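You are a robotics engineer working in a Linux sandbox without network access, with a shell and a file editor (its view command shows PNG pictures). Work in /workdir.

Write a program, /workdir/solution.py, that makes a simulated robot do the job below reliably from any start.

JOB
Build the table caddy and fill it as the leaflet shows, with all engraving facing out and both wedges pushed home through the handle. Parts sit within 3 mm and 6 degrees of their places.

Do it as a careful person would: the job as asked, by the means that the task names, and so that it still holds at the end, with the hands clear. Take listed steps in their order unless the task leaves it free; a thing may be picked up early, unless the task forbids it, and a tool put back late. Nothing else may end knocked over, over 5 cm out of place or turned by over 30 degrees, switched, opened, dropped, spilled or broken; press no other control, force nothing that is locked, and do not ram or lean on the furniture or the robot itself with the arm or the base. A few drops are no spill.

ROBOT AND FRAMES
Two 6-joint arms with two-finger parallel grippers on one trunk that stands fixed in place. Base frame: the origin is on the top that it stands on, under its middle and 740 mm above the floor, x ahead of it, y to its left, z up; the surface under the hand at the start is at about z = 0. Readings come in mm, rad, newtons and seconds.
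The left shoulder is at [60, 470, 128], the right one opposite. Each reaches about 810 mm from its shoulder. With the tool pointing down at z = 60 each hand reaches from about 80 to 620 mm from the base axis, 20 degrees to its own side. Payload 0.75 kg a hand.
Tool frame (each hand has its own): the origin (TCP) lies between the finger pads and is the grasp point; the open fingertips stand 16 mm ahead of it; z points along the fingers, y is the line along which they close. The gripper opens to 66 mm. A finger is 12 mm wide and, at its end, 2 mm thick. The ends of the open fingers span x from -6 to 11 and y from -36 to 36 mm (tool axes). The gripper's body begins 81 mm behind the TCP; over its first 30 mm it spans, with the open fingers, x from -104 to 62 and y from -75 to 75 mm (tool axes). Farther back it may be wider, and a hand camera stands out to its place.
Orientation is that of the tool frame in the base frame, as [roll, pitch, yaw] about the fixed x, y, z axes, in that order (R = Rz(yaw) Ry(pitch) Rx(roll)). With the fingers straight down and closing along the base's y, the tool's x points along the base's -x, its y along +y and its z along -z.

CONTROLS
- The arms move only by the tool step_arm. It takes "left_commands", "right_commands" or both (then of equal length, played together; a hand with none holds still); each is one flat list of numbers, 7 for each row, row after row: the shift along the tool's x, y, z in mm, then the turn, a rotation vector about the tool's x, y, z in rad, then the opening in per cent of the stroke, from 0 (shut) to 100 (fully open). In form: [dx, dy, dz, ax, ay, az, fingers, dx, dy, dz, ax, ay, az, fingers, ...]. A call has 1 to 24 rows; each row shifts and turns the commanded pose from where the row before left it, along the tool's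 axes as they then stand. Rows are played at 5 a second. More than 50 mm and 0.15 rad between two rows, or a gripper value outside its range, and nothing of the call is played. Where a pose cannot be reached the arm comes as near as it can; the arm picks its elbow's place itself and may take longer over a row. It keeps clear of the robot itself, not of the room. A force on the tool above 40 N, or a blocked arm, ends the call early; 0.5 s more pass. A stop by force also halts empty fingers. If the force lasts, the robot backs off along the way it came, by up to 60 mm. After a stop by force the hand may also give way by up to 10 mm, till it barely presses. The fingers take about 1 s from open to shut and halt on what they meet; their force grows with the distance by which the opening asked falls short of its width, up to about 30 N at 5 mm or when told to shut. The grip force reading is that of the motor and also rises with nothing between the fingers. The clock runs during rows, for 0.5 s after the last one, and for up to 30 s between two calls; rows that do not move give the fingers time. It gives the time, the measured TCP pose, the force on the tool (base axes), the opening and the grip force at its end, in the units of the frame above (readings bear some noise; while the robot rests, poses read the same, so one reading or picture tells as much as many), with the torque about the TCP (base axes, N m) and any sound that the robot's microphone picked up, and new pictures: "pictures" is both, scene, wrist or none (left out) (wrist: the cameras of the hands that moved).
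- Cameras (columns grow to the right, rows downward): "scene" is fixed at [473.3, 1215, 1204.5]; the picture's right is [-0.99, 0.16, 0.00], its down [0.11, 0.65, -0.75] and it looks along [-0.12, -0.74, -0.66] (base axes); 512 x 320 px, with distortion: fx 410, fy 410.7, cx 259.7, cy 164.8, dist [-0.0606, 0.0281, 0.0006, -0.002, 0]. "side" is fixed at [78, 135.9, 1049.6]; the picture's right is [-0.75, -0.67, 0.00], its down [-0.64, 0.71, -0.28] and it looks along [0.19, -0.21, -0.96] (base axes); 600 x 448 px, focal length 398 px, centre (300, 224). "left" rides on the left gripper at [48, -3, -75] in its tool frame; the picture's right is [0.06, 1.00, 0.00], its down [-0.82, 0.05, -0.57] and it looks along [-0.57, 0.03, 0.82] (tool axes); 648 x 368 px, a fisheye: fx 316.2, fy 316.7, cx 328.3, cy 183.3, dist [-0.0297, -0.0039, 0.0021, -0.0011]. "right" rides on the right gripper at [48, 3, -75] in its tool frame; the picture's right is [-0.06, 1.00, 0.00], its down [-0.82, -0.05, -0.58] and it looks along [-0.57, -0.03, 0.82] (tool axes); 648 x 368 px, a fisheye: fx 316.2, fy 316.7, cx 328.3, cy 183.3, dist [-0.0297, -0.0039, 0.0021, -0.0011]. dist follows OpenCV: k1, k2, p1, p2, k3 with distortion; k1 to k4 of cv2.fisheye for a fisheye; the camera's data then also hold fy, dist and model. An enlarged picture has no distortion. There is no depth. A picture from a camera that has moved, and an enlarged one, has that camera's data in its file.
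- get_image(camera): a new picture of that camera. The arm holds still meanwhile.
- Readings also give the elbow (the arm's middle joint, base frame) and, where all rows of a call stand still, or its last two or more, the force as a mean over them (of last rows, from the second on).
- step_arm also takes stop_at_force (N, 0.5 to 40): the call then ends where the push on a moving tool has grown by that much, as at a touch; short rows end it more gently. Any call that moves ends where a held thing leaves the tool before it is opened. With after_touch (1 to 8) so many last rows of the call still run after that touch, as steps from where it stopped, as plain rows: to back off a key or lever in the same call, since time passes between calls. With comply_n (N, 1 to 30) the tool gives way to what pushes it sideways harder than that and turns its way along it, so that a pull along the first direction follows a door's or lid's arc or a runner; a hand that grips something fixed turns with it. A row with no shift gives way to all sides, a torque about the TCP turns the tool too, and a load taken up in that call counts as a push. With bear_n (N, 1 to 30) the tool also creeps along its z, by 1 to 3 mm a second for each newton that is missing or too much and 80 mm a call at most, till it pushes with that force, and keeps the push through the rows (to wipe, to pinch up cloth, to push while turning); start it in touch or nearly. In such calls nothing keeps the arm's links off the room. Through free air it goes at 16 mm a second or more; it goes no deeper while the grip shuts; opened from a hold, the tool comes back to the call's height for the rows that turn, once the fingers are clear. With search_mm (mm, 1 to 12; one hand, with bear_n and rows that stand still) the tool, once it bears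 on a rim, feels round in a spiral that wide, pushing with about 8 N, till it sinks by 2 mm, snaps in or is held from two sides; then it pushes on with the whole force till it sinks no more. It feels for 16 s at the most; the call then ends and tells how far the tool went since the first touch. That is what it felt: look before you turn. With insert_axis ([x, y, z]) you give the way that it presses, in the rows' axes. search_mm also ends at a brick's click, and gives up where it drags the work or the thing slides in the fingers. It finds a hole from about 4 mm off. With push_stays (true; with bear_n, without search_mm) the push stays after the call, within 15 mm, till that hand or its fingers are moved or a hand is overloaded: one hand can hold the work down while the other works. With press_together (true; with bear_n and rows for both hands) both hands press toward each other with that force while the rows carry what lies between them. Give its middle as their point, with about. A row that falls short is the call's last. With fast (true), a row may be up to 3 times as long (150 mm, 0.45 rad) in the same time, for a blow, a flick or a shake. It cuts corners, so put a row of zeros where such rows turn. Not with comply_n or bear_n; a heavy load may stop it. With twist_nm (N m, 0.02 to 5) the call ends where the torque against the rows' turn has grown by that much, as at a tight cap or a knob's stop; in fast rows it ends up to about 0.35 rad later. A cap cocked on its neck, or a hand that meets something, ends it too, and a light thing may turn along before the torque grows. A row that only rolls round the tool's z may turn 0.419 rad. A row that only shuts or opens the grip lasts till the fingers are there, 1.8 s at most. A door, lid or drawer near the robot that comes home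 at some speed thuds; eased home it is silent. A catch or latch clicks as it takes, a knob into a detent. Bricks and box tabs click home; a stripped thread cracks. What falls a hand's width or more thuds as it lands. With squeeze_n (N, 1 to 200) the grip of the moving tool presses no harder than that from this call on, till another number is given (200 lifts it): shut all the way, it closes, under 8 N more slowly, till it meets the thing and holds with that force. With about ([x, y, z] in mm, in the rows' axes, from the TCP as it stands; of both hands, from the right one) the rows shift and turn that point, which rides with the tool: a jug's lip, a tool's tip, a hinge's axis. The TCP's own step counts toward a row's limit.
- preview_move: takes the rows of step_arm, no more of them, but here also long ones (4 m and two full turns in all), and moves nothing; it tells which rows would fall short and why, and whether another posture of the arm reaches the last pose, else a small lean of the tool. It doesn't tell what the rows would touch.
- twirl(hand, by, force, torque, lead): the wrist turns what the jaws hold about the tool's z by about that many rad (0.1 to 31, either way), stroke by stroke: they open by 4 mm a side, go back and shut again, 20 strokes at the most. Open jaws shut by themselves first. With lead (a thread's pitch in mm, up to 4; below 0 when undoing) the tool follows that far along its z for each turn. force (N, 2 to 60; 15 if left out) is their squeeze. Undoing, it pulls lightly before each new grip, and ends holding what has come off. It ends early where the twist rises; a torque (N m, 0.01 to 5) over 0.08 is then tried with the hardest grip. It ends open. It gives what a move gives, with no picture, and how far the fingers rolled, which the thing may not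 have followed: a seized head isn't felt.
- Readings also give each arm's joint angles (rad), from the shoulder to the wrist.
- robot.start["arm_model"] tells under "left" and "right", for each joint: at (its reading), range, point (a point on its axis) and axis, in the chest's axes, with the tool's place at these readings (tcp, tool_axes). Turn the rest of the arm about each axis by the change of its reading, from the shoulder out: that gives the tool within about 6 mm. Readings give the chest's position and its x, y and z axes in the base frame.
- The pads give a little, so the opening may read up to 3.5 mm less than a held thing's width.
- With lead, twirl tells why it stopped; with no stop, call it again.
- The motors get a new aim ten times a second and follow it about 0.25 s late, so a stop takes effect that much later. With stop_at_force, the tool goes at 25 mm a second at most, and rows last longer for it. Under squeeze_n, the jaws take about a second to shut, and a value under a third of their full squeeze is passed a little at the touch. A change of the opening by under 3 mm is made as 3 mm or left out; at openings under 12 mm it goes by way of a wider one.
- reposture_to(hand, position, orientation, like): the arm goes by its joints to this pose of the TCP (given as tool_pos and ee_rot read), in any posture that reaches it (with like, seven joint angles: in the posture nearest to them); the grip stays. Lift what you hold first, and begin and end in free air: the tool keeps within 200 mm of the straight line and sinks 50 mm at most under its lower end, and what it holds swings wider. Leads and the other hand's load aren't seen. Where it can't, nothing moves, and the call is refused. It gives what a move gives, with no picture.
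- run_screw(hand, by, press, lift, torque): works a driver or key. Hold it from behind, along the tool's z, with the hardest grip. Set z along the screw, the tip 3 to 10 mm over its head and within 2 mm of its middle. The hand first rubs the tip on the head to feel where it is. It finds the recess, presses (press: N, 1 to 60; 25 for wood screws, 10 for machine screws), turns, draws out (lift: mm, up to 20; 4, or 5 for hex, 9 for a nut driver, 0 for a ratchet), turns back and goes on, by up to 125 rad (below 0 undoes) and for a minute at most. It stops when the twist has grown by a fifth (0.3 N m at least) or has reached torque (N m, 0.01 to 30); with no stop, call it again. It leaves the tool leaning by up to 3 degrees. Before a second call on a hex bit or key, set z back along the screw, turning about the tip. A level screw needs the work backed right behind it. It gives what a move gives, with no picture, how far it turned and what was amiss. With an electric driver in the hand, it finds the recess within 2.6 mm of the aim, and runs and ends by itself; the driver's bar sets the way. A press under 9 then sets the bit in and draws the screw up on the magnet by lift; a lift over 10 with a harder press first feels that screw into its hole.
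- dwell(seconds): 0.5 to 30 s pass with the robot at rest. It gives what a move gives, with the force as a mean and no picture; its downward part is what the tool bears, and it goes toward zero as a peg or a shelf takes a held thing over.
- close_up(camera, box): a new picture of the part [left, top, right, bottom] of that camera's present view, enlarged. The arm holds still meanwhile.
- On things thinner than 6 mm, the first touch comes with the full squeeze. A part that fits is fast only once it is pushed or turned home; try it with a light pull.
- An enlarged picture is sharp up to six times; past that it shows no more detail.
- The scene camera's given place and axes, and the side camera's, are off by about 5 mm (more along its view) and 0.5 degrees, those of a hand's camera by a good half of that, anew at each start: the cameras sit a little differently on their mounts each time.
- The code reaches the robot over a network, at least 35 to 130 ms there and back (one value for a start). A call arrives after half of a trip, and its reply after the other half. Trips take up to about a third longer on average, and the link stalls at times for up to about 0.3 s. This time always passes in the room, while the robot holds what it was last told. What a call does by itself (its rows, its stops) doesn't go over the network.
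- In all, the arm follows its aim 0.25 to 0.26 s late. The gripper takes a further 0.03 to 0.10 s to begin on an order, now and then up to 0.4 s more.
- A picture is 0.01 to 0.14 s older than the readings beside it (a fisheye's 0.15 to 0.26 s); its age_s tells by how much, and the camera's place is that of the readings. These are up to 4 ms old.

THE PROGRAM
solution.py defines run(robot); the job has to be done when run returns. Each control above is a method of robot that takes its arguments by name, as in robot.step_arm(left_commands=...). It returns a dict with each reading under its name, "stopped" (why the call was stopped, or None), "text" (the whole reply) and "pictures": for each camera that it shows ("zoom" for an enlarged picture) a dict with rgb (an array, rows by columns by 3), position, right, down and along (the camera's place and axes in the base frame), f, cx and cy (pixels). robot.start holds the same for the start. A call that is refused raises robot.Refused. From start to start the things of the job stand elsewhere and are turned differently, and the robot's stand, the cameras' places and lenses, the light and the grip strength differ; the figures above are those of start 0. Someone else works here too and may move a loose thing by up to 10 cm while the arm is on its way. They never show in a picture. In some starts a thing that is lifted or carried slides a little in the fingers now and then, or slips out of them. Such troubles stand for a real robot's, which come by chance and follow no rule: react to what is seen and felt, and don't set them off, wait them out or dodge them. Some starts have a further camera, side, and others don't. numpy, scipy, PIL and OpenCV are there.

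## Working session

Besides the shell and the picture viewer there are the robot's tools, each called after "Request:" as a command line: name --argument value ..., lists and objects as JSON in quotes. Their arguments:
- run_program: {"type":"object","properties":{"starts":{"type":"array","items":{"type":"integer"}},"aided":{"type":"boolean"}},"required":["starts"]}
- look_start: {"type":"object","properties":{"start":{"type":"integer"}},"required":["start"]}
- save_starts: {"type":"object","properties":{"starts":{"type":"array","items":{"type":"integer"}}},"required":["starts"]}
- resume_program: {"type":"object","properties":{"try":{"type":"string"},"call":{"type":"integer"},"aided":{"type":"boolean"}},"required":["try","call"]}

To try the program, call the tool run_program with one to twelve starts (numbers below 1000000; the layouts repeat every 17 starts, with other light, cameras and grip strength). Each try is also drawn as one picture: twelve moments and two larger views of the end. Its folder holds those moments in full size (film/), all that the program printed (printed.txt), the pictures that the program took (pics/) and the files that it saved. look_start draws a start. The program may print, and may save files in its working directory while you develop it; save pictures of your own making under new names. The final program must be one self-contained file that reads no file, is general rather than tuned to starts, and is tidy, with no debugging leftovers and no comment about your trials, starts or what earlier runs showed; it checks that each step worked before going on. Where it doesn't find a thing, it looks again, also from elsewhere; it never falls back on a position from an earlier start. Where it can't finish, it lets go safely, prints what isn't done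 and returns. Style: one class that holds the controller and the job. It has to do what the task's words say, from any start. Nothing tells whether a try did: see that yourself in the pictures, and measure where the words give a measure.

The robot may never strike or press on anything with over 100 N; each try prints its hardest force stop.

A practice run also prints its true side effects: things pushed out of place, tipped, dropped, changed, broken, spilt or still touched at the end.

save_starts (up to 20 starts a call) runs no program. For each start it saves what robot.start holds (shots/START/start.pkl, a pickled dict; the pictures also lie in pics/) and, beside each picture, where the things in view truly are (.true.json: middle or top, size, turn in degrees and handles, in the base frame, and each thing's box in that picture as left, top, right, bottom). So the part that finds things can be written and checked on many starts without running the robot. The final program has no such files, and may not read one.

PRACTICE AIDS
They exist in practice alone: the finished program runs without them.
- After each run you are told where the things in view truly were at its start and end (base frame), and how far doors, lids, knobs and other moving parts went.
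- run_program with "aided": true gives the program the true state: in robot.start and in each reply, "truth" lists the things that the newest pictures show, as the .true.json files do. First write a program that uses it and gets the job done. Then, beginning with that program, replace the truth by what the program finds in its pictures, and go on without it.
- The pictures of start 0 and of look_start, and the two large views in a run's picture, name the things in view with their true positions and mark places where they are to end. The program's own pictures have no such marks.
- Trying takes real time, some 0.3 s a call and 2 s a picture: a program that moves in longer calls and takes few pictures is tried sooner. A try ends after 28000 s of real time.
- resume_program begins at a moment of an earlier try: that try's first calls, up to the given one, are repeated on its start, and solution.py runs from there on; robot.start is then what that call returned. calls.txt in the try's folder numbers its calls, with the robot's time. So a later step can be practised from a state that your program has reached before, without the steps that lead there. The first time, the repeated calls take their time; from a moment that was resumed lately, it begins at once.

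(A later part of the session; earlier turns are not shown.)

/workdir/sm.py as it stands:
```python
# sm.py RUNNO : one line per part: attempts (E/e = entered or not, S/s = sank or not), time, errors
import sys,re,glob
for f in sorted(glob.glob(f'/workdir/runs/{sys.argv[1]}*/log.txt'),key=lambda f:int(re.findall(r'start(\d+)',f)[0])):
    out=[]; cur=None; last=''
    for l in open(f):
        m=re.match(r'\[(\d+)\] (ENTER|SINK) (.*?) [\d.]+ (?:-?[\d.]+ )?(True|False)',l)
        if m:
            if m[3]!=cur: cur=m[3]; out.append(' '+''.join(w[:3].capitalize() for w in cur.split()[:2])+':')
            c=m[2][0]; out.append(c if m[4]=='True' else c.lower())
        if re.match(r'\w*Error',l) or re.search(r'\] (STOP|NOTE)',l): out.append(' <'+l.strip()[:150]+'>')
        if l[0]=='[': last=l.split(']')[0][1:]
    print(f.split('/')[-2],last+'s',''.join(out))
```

Request:
run_program --starts '[144,145,146,147,148,149]' --aided true

```text
start 144: the program ran to its end; ended at 2132 s after 1251 calls; force stops 0; side effects: none; picture: runs/069_start144/film.png
truly, at the start (base frame, mm): caddy base middle [214.0, -71.0, 5.0], turned -32.0 degrees; caddy end wall middle [240.0, 245.0, 40.0], turned -90.0 degrees; engraved caddy wall middle [350.0, 245.0, 37.0], turned -90.0 degrees; caddy end wall middle [295.0, 245.0, 40.0], turned -90.0 degrees; engraved caddy wall middle [405.0, 245.0, 37.0], turned -90.0 degrees; caddy handle middle [460.0, 245.0, 75.0], turned -90.0 degrees; ketchup bottle middle [427.0, -198.0, 73.0], turned -115.0 degrees; mustard bottle middle [561.0, -242.0, 73.0], turned 0.0 degrees; salt shaker middle [497.0, -388.0, 44.0], turned -108.0 degrees; pepper shaker middle [338.0, -531.0, 44.0], turned -107.0 degrees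; toothpick dispenser middle [388.0, -316.0, 44.0], turned -14.0 degrees; caddy deck middle [236.0, -239.0, 19.0], turned -105.0 degrees; caddy wedge middle [445.0, -37.0, 24.0], turned -90.0 degrees; caddy wedge middle [445.0, -102.0, 24.0], turned -90.0 degrees; menu plaque middle [445.0, 50.0, 64.0], turned -90.0 degrees; caddy leaflet middle [599.0, 59.0, 133.0], turned -88.0 degrees
truly, at the end (base frame, mm): caddy base middle [233.0, 7.0, 5.0], turned -2.0 degrees; caddy end wall middle [329.0, 3.0, 34.0], turned -92.0 degrees; engraved caddy wall middle [231.0, -49.0, 31.0], turned -2.0 degrees; caddy end wall middle [137.0, 11.0, 34.0], turned -92.0 degrees; engraved caddy wall middle [235.0, 63.0, 31.0], turned 178.0 degrees; caddy handle middle [233.0, 7.0, 69.0], turned -2.0 degrees; ketchup bottle middle [299.0, -25.0, 84.0], turned -35.0 degrees; mustard bottle middle [167.0, -20.0, 84.0], turned 34.0 degrees; salt shaker middle [300.0, 32.0, 55.0], turned -79.0 degrees; pepper shaker middle [168.0, 38.0, 55.0], turned 51.0 degrees; toothpick dispenser middle [233.0, -30.0, 54.0], turned 35.0 degrees; caddy deck middle [233.0, 7.0, 63.0], turned 178.0 degrees; caddy wedge middle [209.0, 9.0, 82.0], turned -92.0 degrees; caddy wedge middle [257.0, 7.0, 82.0], turned -92.0 degrees; menu plaque middle [236.0, 54.0, 67.0], turned 177.0 degrees

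start 145: the program ran to its end; ended at 2023 s after 1082 calls; force stops 0; side effects: none; picture: runs/069_start145/film.png
truly, at the start (base frame, mm): caddy base middle [219.0, 0.0, 5.0], turned 127.0 degrees; caddy end wall middle [190.0, 245.0, 40.0], turned -90.0 degrees; engraved caddy wall middle [300.0, 245.0, 37.0], turned -90.0 degrees; caddy end wall middle [245.0, 245.0, 40.0], turned -90.0 degrees; engraved caddy wall middle [355.0, 245.0, 37.0], turned -90.0 degrees; caddy handle middle [410.0, 245.0, 75.0], turned -90.0 degrees; ketchup bottle middle [449.0, -313.0, 73.0], turned -120.0 degrees; mustard bottle middle [383.0, -190.0, 73.0], turned 77.0 degrees; salt shaker middle [274.0, -550.0, 44.0], turned 51.0 degrees; pepper shaker middle [288.0, -484.0, 44.0], turned -64.0 degrees; toothpick dispenser middle [365.0, -439.0, 44.0], turned -130.0 degrees; caddy deck middle [265.0, -290.0, 23.0], turned -90.0 degrees; caddy wedge middle [395.0, -37.0, 24.0], turned -90.0 degrees; caddy wedge middle [395.0, -102.0, 24.0], turned -90.0 degrees; menu plaque middle [395.0, 50.0, 64.0], turned -90.0 degrees; caddy leaflet middle [544.0, -15.0, 133.0], turned -93.0 degrees
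truly, at the end (base frame, mm): caddy base middle [229.0, 9.0, 5.0], turned -177.0 degrees; caddy end wall middle [325.0, 15.0, 34.0], turned -87.0 degrees; engraved caddy wall middle [232.0, -47.0, 31.0], turned 4.0 degrees; caddy end wall middle [133.0, 4.0, 34.0], turned -87.0 degrees; engraved caddy wall middle [225.0, 65.0, 31.0], turned -177.0 degrees; caddy handle middle [229.0, 9.0, 69.0], turned 3.0 degrees; ketchup bottle middle [298.0, -15.0, 84.0], turned -23.0 degrees; mustard bottle middle [166.0, -23.0, 84.0], turned 101.0 degrees; salt shaker middle [294.0, 43.0, 55.0], turned -144.0 degrees; pepper shaker middle [162.0, 34.0, 55.0], turned 86.0 degrees; toothpick dispenser middle [233.0, -28.0, 54.0], turned -49.0 degrees; caddy deck middle [229.0, 9.0, 63.0], turned -176.0 degrees; caddy wedge middle [205.0, 9.0, 82.0], turned -87.0 degrees; caddy wedge middle [253.0, 12.0, 82.0], turned -87.0 degrees; menu plaque middle [226.0, 57.0, 67.0], turned -176.0 degrees

start 146: the program ran to its end; ended at 2023 s after 1121 calls; force stops 0; side effects: none; picture: runs/069_start146/film.png
truly, at the start (base frame, mm): caddy base middle [199.0, -98.0, 5.0], turned -86.0 degrees; caddy end wall middle [190.0, 195.0, 40.0], turned -90.0 degrees; engraved caddy wall middle [300.0, 195.0, 37.0], turned -90.0 degrees; caddy end wall middle [245.0, 195.0, 40.0], turned -90.0 degrees; engraved caddy wall middle [355.0, 195.0, 37.0], turned -90.0 degrees; caddy handle middle [410.0, 195.0, 75.0], turned -90.0 degrees; ketchup bottle middle [382.0, -510.0, 73.0], turned 110.0 degrees; mustard bottle middle [389.0, -228.0, 73.0], turned -94.0 degrees; salt shaker middle [411.0, -394.0, 44.0], turned 88.0 degrees; pepper shaker middle [182.0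, -549.0, 44.0], turned -39.0 degrees; toothpick dispenser middle [381.0, -449.0, 44.0], turned 88.0 degrees; caddy deck middle [265.0, -340.0, 23.0], turned -90.0 degrees; caddy wedge middle [395.0, -87.0, 24.0], turned -90.0 degrees; caddy wedge middle [395.0, -152.0, 24.0], turned -90.0 degrees; menu plaque middle [395.0, 0.0, 64.0], turned -90.0 degrees; caddy leaflet middle [564.0, -30.0, 133.0], turned -91.0 degrees
truly, at the end (base frame, mm): caddy base middle [224.0, 11.0, 5.0], turned -2.0 degrees; caddy end wall middle [320.0, 7.0, 34.0], turned -92.0 degrees; engraved caddy wall middle [222.0, -45.0, 31.0], turned -2.0 degrees; caddy end wall middle [128.0, 14.0, 34.0], turned -92.0 degrees; engraved caddy wall middle [226.0, 67.0, 31.0], turned 178.0 degrees; caddy handle middle [223.0, 11.0, 69.0], turned -2.0 degrees; ketchup bottle middle [289.0, -22.0, 84.0], turned -133.0 degrees; mustard bottle middle [157.0, -17.0, 84.0], turned -78.0 degrees; salt shaker middle [291.0, 36.0, 55.0], turned 101.0 degrees; pepper shaker middle [158.0, 41.0, 55.0], turned 128.0 degrees; toothpick dispenser middle [223.0, -27.0, 54.0], turned -113.0 degrees; caddy deck middle [223.0, 10.0, 63.0], turned 178.0 degrees; caddy wedge middle [200.0, 12.0, 82.0], turned -92.0 degrees; caddy wedge middle [248.0, 32.0, 82.0], turned -92.0 degrees; menu plaque middle [225.0, 57.0, 67.0], turned 178.0 degrees

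start 147: the program ran to its end; ended at 2608 s after 1468 calls; force stops 0; side effects: none; picture: runs/069_start147/film.png
truly, at the start (base frame, mm): caddy base middle [209.0, 40.0, 5.0], turned -124.0 degrees; caddy end wall middle [190.0, 295.0, 40.0], turned -90.0 degrees; engraved caddy wall middle [300.0, 295.0, 37.0], turned -90.0 degrees; caddy end wall middle [245.0, 295.0, 40.0], turned -90.0 degrees; engraved caddy wall middle [355.0, 295.0, 37.0], turned -90.0 degrees; caddy handle middle [410.0, 295.0, 75.0], turned -90.0 degrees; ketchup bottle middle [608.0, -355.0, 73.0], turned 85.0 degrees; mustard bottle middle [375.0, -220.0, 73.0], turned -105.0 degrees; salt shaker middle [338.0, -499.0, 44.0], turned -125.0 degrees; pepper shaker middle [543.0, -396.0, 44.0], turned 22.0 degrees; toothpick dispenser middle [434.0, -397.0, 44.0], turned 73.0 degrees; caddy deck middle [265.0, -240.0, 23.0], turned -90.0 degrees; caddy wedge middle [395.0, 13.0, 24.0], turned -90.0 degrees; caddy wedge middle [395.0, -52.0, 24.0], turned -90.0 degrees; menu plaque middle [395.0, 100.0, 64.0], turned -90.0 degrees; caddy leaflet middle [540.0, 75.0, 133.0], turned -94.0 degrees
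truly, at the end (base frame, mm): caddy base middle [232.0, -1.0, 5.0], turned 171.0 degrees; caddy end wall middle [327.0, -16.0, 34.0], turned -99.0 degrees; engraved caddy wall middle [223.0, -56.0, 31.0], turned -9.0 degrees; caddy end wall middle [138.0, 14.0, 34.0], turned -99.0 degrees; engraved caddy wall middle [241.0, 55.0, 31.0], turned 171.0 degrees; caddy handle middle [232.0, -1.0, 69.0], turned -9.0 degrees; ketchup bottle middle [293.0, -41.0, 84.0], turned 12.0 degrees; mustard bottle middle [163.0, -20.0, 84.0], turned -94.0 degrees; salt shaker middle [301.0, 15.0, 55.0], turned -149.0 degrees; pepper shaker middle [171.0, 38.0, 55.0], turned 150.0 degrees; toothpick dispenser middle [227.0, -38.0, 54.0], turned 154.0 degrees; caddy deck middle [232.0, -1.0, 63.0], turned 171.0 degrees; caddy wedge middle [209.0, 4.0, 82.0], turned -99.0 degrees; caddy wedge middle [256.0, -4.0, 82.0], turned -99.0 degrees; menu plaque middle [239.0, 46.0, 67.0], turned 171.0 degrees; caddy leaflet middle [540.0, 75.0, 133.0], turned -94.0 degrees

start 148: the program ran to its end; ended at 1990 s after 1110 calls; force stops 0; side effects: none; picture: runs/069_start148/film.png
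truly, at the start (base frame, mm): caddy base middle [254.0, 2.0, 5.0], turned -44.0 degrees; caddy end wall middle [240.0, 245.0, 40.0], turned -90.0 degrees; engraved caddy wall middle [350.0, 245.0, 37.0], turned -90.0 degrees; caddy end wall middle [295.0, 245.0, 40.0], turned -90.0 degrees; engraved caddy wall middle [405.0, 245.0, 37.0], turned -90.0 degrees; caddy handle middle [460.0, 245.0, 75.0], turned -90.0 degrees; ketchup bottle middle [508.0, -183.0, 73.0], turned 167.0 degrees; mustard bottle middle [509.0, -412.0, 73.0], turned 89.0 degrees; salt shaker middle [284.0, -519.0, 44.0], turned 131.0 degrees; pepper shaker middle [395.0, -448.0, 44.0], turned -107.0 degrees; toothpick dispenser middle [493.0, -263.0, 44.0], turned 155.0 degrees; caddy deck middle [315.0, -290.0, 23.0], turned -90.0 degrees; caddy wedge middle [445.0, -37.0, 24.0], turned -90.0 degrees; caddy wedge middle [445.0, -102.0, 24.0], turned -90.0 degrees; menu plaque middle [445.0, 50.0, 64.0], turned -90.0 degrees; caddy leaflet middle [608.0, 90.0, 133.0], turned -88.0 degrees
truly, at the end (base frame, mm): caddy base middle [217.0, 5.0, 5.0], turned -3.0 degrees; caddy end wall middle [313.0, 1.0, 34.0], turned -93.0 degrees; engraved caddy wall middle [214.0, -50.0, 31.0], turned -3.0 degrees; caddy end wall middle [121.0, 11.0, 34.0], turned -93.0 degrees; engraved caddy wall middle [220.0, 61.0, 31.0], turned 177.0 degrees; caddy handle middle [216.0, 6.0, 69.0], turned -3.0 degrees; ketchup bottle middle [282.0, -26.0, 84.0], turned -78.0 degrees; mustard bottle middle [150.0, -20.0, 84.0], turned 145.0 degrees; salt shaker middle [285.0, 29.0, 55.0], turned 180.0 degrees; pepper shaker middle [154.0, 37.0, 55.0], turned 17.0 degrees; toothpick dispenser middle [216.0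, -30.0, 54.0], turned -149.0 degrees; caddy deck middle [217.0, 6.0, 63.0], turned 177.0 degrees; caddy wedge middle [193.0, 9.0, 82.0], turned -93.0 degrees; caddy wedge middle [238.0, 28.0, 82.0], turned -94.0 degrees; menu plaque middle [220.0, 53.0, 67.0], turned 177.0 degrees; caddy leaflet middle [608.0, 90.0, 133.0], turned -88.0 degrees

start 149: the program ran to its end; ended at 2369 s after 1283 calls; force stops 0; side effects: none; picture: runs/069_start149/film.png
truly, at the start (base frame, mm): caddy base middle [256.0, -44.0, 5.0], turned 106.0 degrees; caddy end wall middle [240.0, 245.0, 40.0], turned -90.0 degrees; engraved caddy wall middle [350.0, 245.0, 37.0], turned -90.0 degrees; caddy end wall middle [295.0, 245.0, 40.0], turned -90.0 degrees; engraved caddy wall middle [405.0, 245.0, 37.0], turned -90.0 degrees; caddy handle middle [460.0, 245.0, 75.0], turned -90.0 degrees; ketchup bottle middle [459.0, -412.0, 73.0], turned 154.0 degrees; mustard bottle middle [417.0, -564.0, 21.0], turned 146.0 degrees; salt shaker middle [415.0, -329.0, 44.0], turned -177.0 degrees; pepper shaker middle [458.0, -571.0, 44.0], turned -15.0 degrees; toothpick dispenser middle [116.0, -261.0, 44.0], turned -95.0 degrees; caddy deck middle [315.0, -290.0, 23.0], turned -90.0 degrees; caddy wedge middle [445.0, -37.0, 24.0], turned -90.0 degrees; caddy wedge middle [445.0, -102.0, 24.0], turned -90.0 degrees; menu plaque middle [445.0, 50.0, 64.0], turned -90.0 degrees; caddy leaflet middle [613.0, -41.0, 133.0], turned -90.0 degrees
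truly, at the end (base frame, mm): caddy base middle [216.0, 14.0, 5.0], turned 178.0 degrees; caddy end wall middle [311.0, 10.0, 34.0], turned -92.0 degrees; engraved caddy wall middle [214.0, -43.0, 31.0], turned -2.0 degrees; caddy end wall middle [119.0, 17.0, 34.0], turned -92.0 degrees; engraved caddy wall middle [217.0, 70.0, 31.0], turned 178.0 degrees; caddy handle middle [215.0, 14.0, 69.0], turned -2.0 degrees; ketchup bottle middle [280.0, -16.0, 84.0], turned -96.0 degrees; mustard bottle middle [148.0, -13.0, 84.0], turned -94.0 degrees; salt shaker middle [283.0, 39.0, 55.0], turned -166.0 degrees; pepper shaker middle [150.0, 43.0, 55.0], turned 85.0 degrees; toothpick dispenser middle [213.0, -22.0, 54.0], turned 50.0 degrees; caddy deck middle [215.0, 13.0, 63.0], turned 178.0 degrees; caddy wedge middle [191.0, 15.0, 82.0], turned -92.0 degrees; caddy wedge middle [239.0, 14.0, 82.0], turned -92.0 degrees; menu plaque middle [217.0, 61.0, 67.0], turned 178.0 degrees
```

```bash
cd /workdir; python3 sm.py 069; for s in 146 148; do echo == $s; L=runs/069_start$s/log.txt; a=$(grep -n "MARK held_first_wedge" $L | head -1 | cut -d: -f1); b=$(grep -n "MARK held_salt" $L | head -1 | cut -d: -f1); sed -n "$a,${b}p" $L | grep -v "   run \|  miss" | cut -c1-200; done
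```

```text
069_start144 2132s  Han:eeES FirEnd:eES SecEnd:ES NeaLon:ESSeES FarLon:ESSES Dec:ESS Pla:ESS SecWed:eESS FirWed:eeeeESS Sal:ESS Pep:eeeeESS Too:ESS Ket:ESS Mus:ESS Pla:ESS
069_start145 2023s  Han:ES FirEnd:ES SecEnd:ES NeaLon:ESSES FarLon:ESSES Dec:ESS Pla:ESS SecWed:ESS FirWed:ESS Sal:ESS Pep:ESS Too:ESS Ket:ESS Mus:ESS Pla:ESS
069_start146 2023s  Han:eES FirEnd:ES SecEnd:ES NeaLon:ESSEseES FarLon:ESSeES Dec:ESS Pla:ESS SecWed:ESS FirWed:ESS Sal:ESS Pep:ESS Too:ESS Ket:ESS Mus:ESS Pla:ESS
069_start147 2608s  Han:eES FirEnd:ES SecEnd:ES NeaLon:ESSES FarLon:ESSES <[782] NOTE aside mustard> Mus:ESS Dec:ESS Pla:ESS SecWed:ESS FirWed:eeeeeeeeeeee <[1426] NOTE the first wedge doesn't go in | RuntimeError step set_in>ESSESS Sal:ESS Pep:eeeeeeeeESS Too:ESS Ket:ESS Mus:ESS Pla:ESS
069_start148 1990s  Han:ES FirEnd:ES SecEnd:ES NeaLon:ESSES FarLon:ESSES Dec:ESS Pla:ESsESS SecWed:ESS FirWed:ESS Sal:ESS Pep:eeESS Too:ESsESS Ket:ESS Mus:ESS Pla:ESS
069_start149 2369s  <[242] STOP stopped in row 24 (left hand): the held thing left the tool; the commanded pose is now the measured one ["left joints allow a turn about th> <[242] NOTE the left arm was stopped: stopped in row 24 (left hand): the held thing left the tool; the commanded pose is now the measured one | Runtime> Han:ES FirEnd:ES SecEnd:ES NeaLon:ESSES FarLon:ESSES <[897] NOTE aside salt> Sal:ESS Dec:ESS Pla:ESsESS SecWed:ESS FirWed:ESS Sal:ESS Pep:ESS Too:ESS Ket:ESS <[1878] NOTE aside mustard> Mus:ESSESSESS Pla:ESS
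== 146
[1153] MARK held_first_wedge call 663
[1167] watch right [175, 45, 320] True got 146 36 303
[1167] fit 234 left rough {'first wedge': (0.93, 14), 'deck': (1.0, 75)} 0.19s
[1167] fit 235 right rough {'base': (0.96, 181), 'handle': (0.98, 99), 'first wedge': (0.74, 42), 'second wedge': (0.8, 22), 'deck': (0.98, 431)} 0.24s
[1167] fit 235 right rough {'base': (0.96, 181), 'handle': (0.98, 99), 'first wedge': (0.81, 40), 'second wedge': (0.8, 22), 'deck': (0.98, 431)} 0.17s
[1170] watch right [150, 35, 320] True got 142 41 290
[1170] fit 236 left  {'first wedge': (0.93, 14), 'deck': (1.0, 75)} 0.05s
[1170] fit 237 right  {'base': (0.92, 200), 'handle': (0.97, 107), 'first wedge': (0.88, 42), 'second wedge': (0.84, 24), 'deck': (0.99, 388)} 0.13s
[1182] fit 238 left  {'first wedge': (1.0, 14), 'deck': (1.0, 81)} 0.05s
[1182] fit 239 right  {'base': (0.92, 201), 'handle': (0.97, 107), 'first wedge': (0.98, 18), 'second wedge': (0.88, 24), 'deck': (0.98, 364)} 0.09s
[1193] fit 240 left  {'first wedge': (1.0, 15), 'deck': (1.0, 78)} 0.05s
[1193] fit 241 right  {'base': (0.92, 202), 'handle': (0.99, 107), 'first wedge': (0.98, 18), 'second wedge': (0.86, 24), 'deck': (0.98, 364)} 0.15s
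[1211] fit 242 left  {'first wedge': (1.0, 15), 'deck': (1.0, 77)} 0.05s
[1211] fit 243 right  {'base': (0.92, 202), 'handle': (0.97, 106), 'first wedge': (0.98, 18), 'second wedge': (0.88, 24), 'deck': (0.99, 361)} 0.09s
[1214] fit 244 left rough {'first wedge': (1.0, 15), 'deck': (0.85, 47)} 0.13s
[1214] fit 245 right rough {'base': (0.92, 202), 'handle': (0.01, 106), 'first wedge': (0.95, 9), 'second wedge': (0.86, 24), 'deck': (0.99, 348)} 0.22s
[1214] fit 245 right rough {'base': (0.92, 202), 'handle': (0.99, 106), 'second wedge': (0.86, 24), 'deck': (0.98, 349)} 0.14s
[1214] ENTER first wedge 20 -0.0 True [ 0.  -5.  -1.  -0.  -4.8 -1.3] F [-2.1, 5.5, 0.4]
[1216] fit 246 left rough {'first wedge': (1.0, 15), 'deck': (0.8, 47)} 0.13s
[1216] fit 247 right rough {'base': (0.92, 202), 'handle': (0.98, 106), 'first wedge': (0.62, 10), 'second wedge': (0.9, 24), 'deck': (0.98, 341)} 0.22s
[1216] SINK first wedge 14 True [-0.1 -2.  -0.2 -0.  -1.9 -0.3] F [-2.2, 7.0, 0.6] base [226.  10. 178.]
[1220] fit 248 left rough {'first wedge': (1.0, 14), 'deck': (0.99, 46)} 0.13s
[1220] fit 249 right rough {'base': (0.92, 202), 'handle': (0.98, 104), 'first wedge': (0.82, 22), 'second wedge': (0.81, 24), 'deck': (0.98, 329)} 0.22s
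[1220] SINK first wedge 0 True [ 0.1 -0.6 -0.2  0.  -0.4 -0.6] F [-3.3, 9.2, 1.8] base [226.  10. 178.]
[1227] watch right [175, 45, 320] True got 146 36 289
[1227] fit 250 right rough {'base': (0.93, 258), 'handle': (0.11, 105), 'first wedge': (0.79, 21), 'second wedge': (0.9, 24), 'deck': (0.99, 428)} 0.22s
[1227] fit 250 right rough {'base': (0.93, 258), 'handle': (0.98, 104), 'first wedge': (0.83, 23), 'second wedge': (0.85, 24), 'deck': (0.99, 428)} 0.15s
[1230] watch right [150, 35, 320] True got 144 38 317
[1230] fit 251 right  {'base': (0.96, 270), 'handle': (0.97, 104), 'first end wall': (1.0, 18), 'first wedge': (0.81, 24), 'second wedge': (0.92, 26), 'deck': (0.95, 575)} 0.11s
[1230] first wedge vs place [ 0.8 -0.  -0.4 -1.  -0.   1. ]
[1230] HOME first wedge
[1230] MARK first_wedge call 710
[1238] realign left 0.1 False
[1242] watch left [-43, 42, 285, 0] True got -42 42 268
[1242] fit 252 left rough {'second wedge': (0.94, 36), 'handle': (0.95, 93), 'first wedge': (0.91, 38), 'deck': (0.93, 130)} 0.17s
[1242] CHECK second wedge 30 True [201.9  11.4  81.8] n [-1.    0.06 -0.02]
[1251] watch right [175, 45, 320] True got 156 45 326
[1251] fit 253 right rough {'base': (0.96, 136), 'handle': (1.0, 103), 'first wedge': (0.83, 23), 'second wedge': (0.78, 26), 'deck': (0.99, 323)} 0.26s
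[1251] fit 253 right rough {'base': (0.97, 136), 'handle': (0.99, 103), 'first wedge': (0.83, 23), 'second wedge': (0.83, 26), 'deck': (0.99, 323)} 0.14s
[1254] watch right [150, 35, 320] True got 150 37 313
[1254] fit 254 right  {'base': (0.95, 181), 'handle': (0.97, 98), 'first wedge': (0.78, 25), 'second wedge': (0.79, 26), 'deck': (0.97, 344)} 0.08s
[1254] second wedge vs place [ 0.7 -0.4 -0.5  0.6 -0.9  1. ]
[1254] HOME second wedge
[1254] MARK second_wedge call 720
[1263] watch left [-37, 42, 285, 0] True got -37 42 275
[1263] fit 255 left rough {'first wedge': (0.95, 40), 'handle': (0.97, 68), 'second wedge': (0.99, 36), 'deck': (0.97, 134)} 0.19s
[1263] CHECK first wedge 30 True [249.8   9.8  82. ] n [-1.    0.05 -0.  ]
[1271] watch right [175, 45, 320] True got 139 44 302
[1271] fit 256 right rough {'base': (1.0, 260), 'handle': (0.98, 107), 'first end wall': (1.0, 26), 'second end wall': (1.0, 18), 'first wedge': (0.85, 24), 'second wedge': (0.83, 28), 'deck': (0.97, 
[1273] watch right [150, 35, 320] True got 145 37 295
[1273] fit 257 right  {'base': (0.92, 257), 'handle': (0.98, 102), 'first end wall': (1.0, 11), 'first wedge': (0.77, 24), 'second wedge': (0.78, 26), 'deck': (0.95, 576)} 0.10s
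[1273] fit 257 right rough {'base': (0.92, 257), 'handle': (0.98, 102), 'first end wall': (1.0, 11), 'first wedge': (0.77, 24), 'second wedge': (0.83, 26), 'deck': (0.95, 576)} 0.26s
[1273] first wedge vs place [ 0.3 -0.3 -0.5 -0.  -0.5  0.7]
[1273] HOME first wedge
[1273] MARK first_wedge call 729
[1286] watch right [-23, 42, 285, 0] True got -24 44 275
[1286] fit 258 right rough {'salt': (1.0, 124)} 0.12s
[1286] CHECK salt 0 True [ 411.9 -395.9   44. ] n [-0. -0.  1.]
[1293] watch left [-70, 18, 285, 0] True got -70 16 294
[1293] fit 259 left rough {'base': (1.0, 86), 'handle': (0.85, 62), 'first wedge': (0.99, 37), 'second wedge': (0.93, 14), 'deck': (0.92, 353)} 0.22s
[1293] CHECK base 0 True [225.8  10.1   5.2] n [-0.  0.  1.]
[1293] GRASP none right salt 0 0.0s
[1293] GRASP right salt 7.9 w 34 at [ 2.  0. 66.] skew [0. 0. 0.] q [ 11.   2. 116.   3.  53. -17.] [67. 39. 57. -4. 77. 30.] z [ 0.13  0.06 -0.99] [ 0.11  0.08 -0.99] 0.5s
[1298] approach right salt [ 414. -395.   66.] z [ 0.13  0.06 -0.99] y [-0.45  0.89 -0.  ]
[1300] fit 260 right rough {'salt': (1.0, 124)} 0.13s
[1308] fit 261 right rough {'salt': (0.99, 124)} 0.12s
[1312] SEIZED right salt opening 32.8
[1314] MARK held_salt call 746
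== 148
[1092] MARK held_first_wedge call 605
[1104] watch right [175, 45, 320] True got 158 50 244
[1104] fit 205 left rough {'first end wall': (1.0, 32), 'second end wall': (1.0, 18), 'first wedge': (1.0, 16), 'deck': (0.97, 219)} 0.22s
[1104] fit 206 right rough {'handle': (0.95, 98), 'first wedge': (0.91, 50), 'second wedge': (0.86, 18), 'deck': (0.97, 459)} 0.24s
[1109] realign right 1.1 False
[1109] watch right [150, 35, 320] True got 143 39 275
[1109] fit 207 left  {'first end wall': (1.0, 28), 'second end wall': (1.0, 19), 'first wedge': (1.0, 16), 'deck': (0.97, 220)} 0.13s
[1109] fit 208 right  {'base': (1.0, 140), 'handle': (0.98, 104), 'first wedge': (0.89, 49), 'second wedge': (0.92, 24), 'deck': (0.96, 350)} 0.09s
[1115] fit 209 left  {'first wedge': (1.0, 16), 'deck': (0.98, 178)} 0.10s
[1115] fit 210 right  {'base': (1.0, 138), 'handle': (0.97, 104), 'first wedge': (0.98, 21), 'second wedge': (0.92, 24), 'deck': (0.96, 327)} 0.09s
[1132] fit 211 left  {'first wedge': (1.0, 16), 'deck': (0.98, 179)} 0.08s
[1132] fit 212 right  {'base': (1.0, 137), 'handle': (0.97, 104), 'first wedge': (0.98, 21), 'second wedge': (0.92, 24), 'deck': (0.97, 326)} 0.16s
[1146] fit 213 left  {'first wedge': (1.0, 16), 'deck': (0.99, 181)} 0.09s
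[1146] fit 214 right  {'base': (1.0, 136), 'handle': (0.98, 104), 'first wedge': (0.98, 21), 'second wedge': (0.85, 24), 'deck': (0.96, 325)} 0.09s
[1149] fit 215 left rough {'first wedge': (1.0, 16), 'second wedge': (1.0, 8), 'deck': (0.99, 164)} 0.18s
[1149] fit 216 right rough {'base': (1.0, 136), 'handle': (0.98, 104), 'first wedge': (0.87, 11), 'second wedge': (0.92, 24), 'deck': (0.96, 305)} 0.28s
[1149] ENTER first wedge 20 -0.0 True [-0.3 -6.2 -0.8 -0.2 -6.3 -0.6] F [-2.3, 4.6, -0.4]
[1151] fit 217 left rough {'first wedge': (1.0, 16), 'second wedge': (1.0, 10), 'deck': (0.97, 160)} 0.24s
[1151] fit 218 right rough {'base': (1.0, 136), 'handle': (0.03, 104), 'first wedge': (0.68, 12), 'second wedge': (0.83, 24), 'deck': (0.97, 305)} 0.24s
[1151] fit 218 right rough {'base': (1.0, 136), 'handle': (0.98, 104), 'first wedge': (0.78, 15), 'second wedge': (0.91, 22), 'deck': (0.96, 307)} 0.20s
[1151] SINK first wedge 14 True [ 0.  -1.5  0.7  0.2 -1.  -0.1] F [-0.1, -0.2, 1.0] base [219.   8. 178.]
[1156] fit 219 left rough {'first wedge': (1.0, 16), 'second wedge': (1.0, 16), 'deck': (0.9, 101)} 0.16s
[1156] fit 220 right rough {'base': (1.0, 136), 'handle': (0.98, 102), 'first wedge': (0.82, 22), 'second wedge': (0.84, 22), 'deck': (0.96, 287)} 0.24s
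[1156] SINK first wedge 0 True [-0.4 -0.2 -0.5 -0.3 -0.2 -0.5] F [-2.4, 4.4, 0.6] base [219.   8. 177.]
[1166] watch right [175, 45, 320] True got 168 30 303
[1166] fit 221 right rough {'base': (0.98, 96), 'handle': (0.06, 54), 'first wedge': (0.93, 26), 'second wedge': (0.75, 26), 'deck': (0.93, 471)} 0.21s
[1166] fit 221 right rough {'base': (0.98, 96), 'handle': (0.94, 54), 'first wedge': (0.93, 25), 'second wedge': (0.85, 24), 'deck': (0.93, 467)} 0.14s
[1171] watch right [150, 35, 320] True got 145 33 310
[1171] fit 222 right  {'base': (0.85, 276), 'handle': (0.98, 101), 'first wedge': (0.74, 23), 'second wedge': (0.92, 24), 'deck': (0.96, 436)} 0.09s
[1171] first wedge vs place [ 0.7 -0.1  0.2 -0.2  0.1 -0.5]
[1171] HOME first wedge
[1171] MARK first_wedge call 653
[1179] realign left 0.1 False
[1182] watch left [-44, 42, 285, 0] True got -43 43 283
[1182] fit 223 left rough {'second wedge': (0.94, 36), 'handle': (0.98, 93), 'first wedge': (0.95, 38), 'deck': (0.95, 153)} 0.18s
[1182] CHECK second wedge 30 True [195.3  10.1  82.1] n [-1.    0.05  0.  ]
[1191] watch right [175, 45, 320] True got 160 48 293
[1191] fit 224 right rough {'handle': (1.0, 101), 'first wedge': (0.81, 23), 'second wedge': (0.91, 26), 'deck': (0.97, 326)} 0.24s
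[1194] watch right [150, 35, 320] True got 158 36 317
[1194] fit 225 right  {'handle': (0.93, 94), 'first wedge': (0.84, 24), 'second wedge': (0.88, 24), 'deck': (0.96, 336)} 0.07s
[1194] second wedge vs place [ 0.  -0.4 -0.1 -0.4 -0.3  0.1]
[1194] HOME second wedge
[1194] MARK second_wedge call 663
[1203] watch left [-38, 42, 285, 0] True got -37 43 290
[1203] fit 226 left rough {'first wedge': (0.94, 40), 'handle': (0.98, 89), 'second wedge': (0.99, 36), 'deck': (0.97, 159)} 0.19s
[1203] CHECK first wedge 30 True [243.2   7.8  82.1] n [-1.    0.05 -0.  ]
[1211] watch right [175, 45, 320] True got 147 50 302
[1211] fit 227 right rough {'base': (0.86, 233), 'handle': (0.97, 109), 'first end wall': (1.0, 25), 'second end wall': (1.0, 14), 'first wedge': (0.86, 22), 'second wedge': (0.85, 29), 'deck': (0.94,
[1214] realign right 0.4 False
[1214] watch right [150, 35, 320] True got 147 39 303
[1214] fit 228 right  {'base': (0.86, 263), 'handle': (0.98, 103), 'first end wall': (0.92, 16), 'first wedge': (0.85, 24), 'second wedge': (0.89, 26), 'deck': (0.93, 582)} 0.18s
[1214] first wedge vs place [ 0.6 -0.2 -0.1  0.  -0.5  0.4]
[1214] HOME first wedge
[1214] MARK first_wedge call 673
[1230] watch right [-75, 42, 285, 0] True got -76 43 277
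[1230] fit 229 right rough {'salt': (1.0, 124)} 0.11s
[1230] CHECK salt 0 True [ 291.5 -515.6   44.2] n [-0.  0.  1.]
[1239] watch left [-71, 18, 285, 0] True got -70 17 308
[1239] fit 230 left rough {'base': (1.0, 88), 'handle': (0.94, 64), 'first wedge': (0.96, 37), 'second wedge': (1.0, 14), 'deck': (0.9, 345)} 0.21s
[1239] CHECK base 0 True [219.3   8.1   5.4] n [0. 0. 1.]
[1239] GRASP none right salt 0 0.0s
[1239] GRASP right salt 7.9 w 34 at [-2. -1. 66.] skew [0. 0. 0.] q [-11. -21. 140.  -0.  52.   1.] [67. 38. 59. -4. 76. 30.] z [ 0.14 -0.03 -0.99] [ 0.11  0.08 -0.99] 0.4s
[1244] approach right salt [ 294. -516.   66.] z [ 0.14 -0.03 -0.99] y [0.21 0.98 0.  ]
[1246] fit 231 right rough {'salt': (0.99, 123)} 0.11s
[1254] fit 232 right rough {'salt': (0.98, 123)} 0.11s
[1258] SEIZED right salt opening 32.8
[1260] MARK held_salt call 691
```

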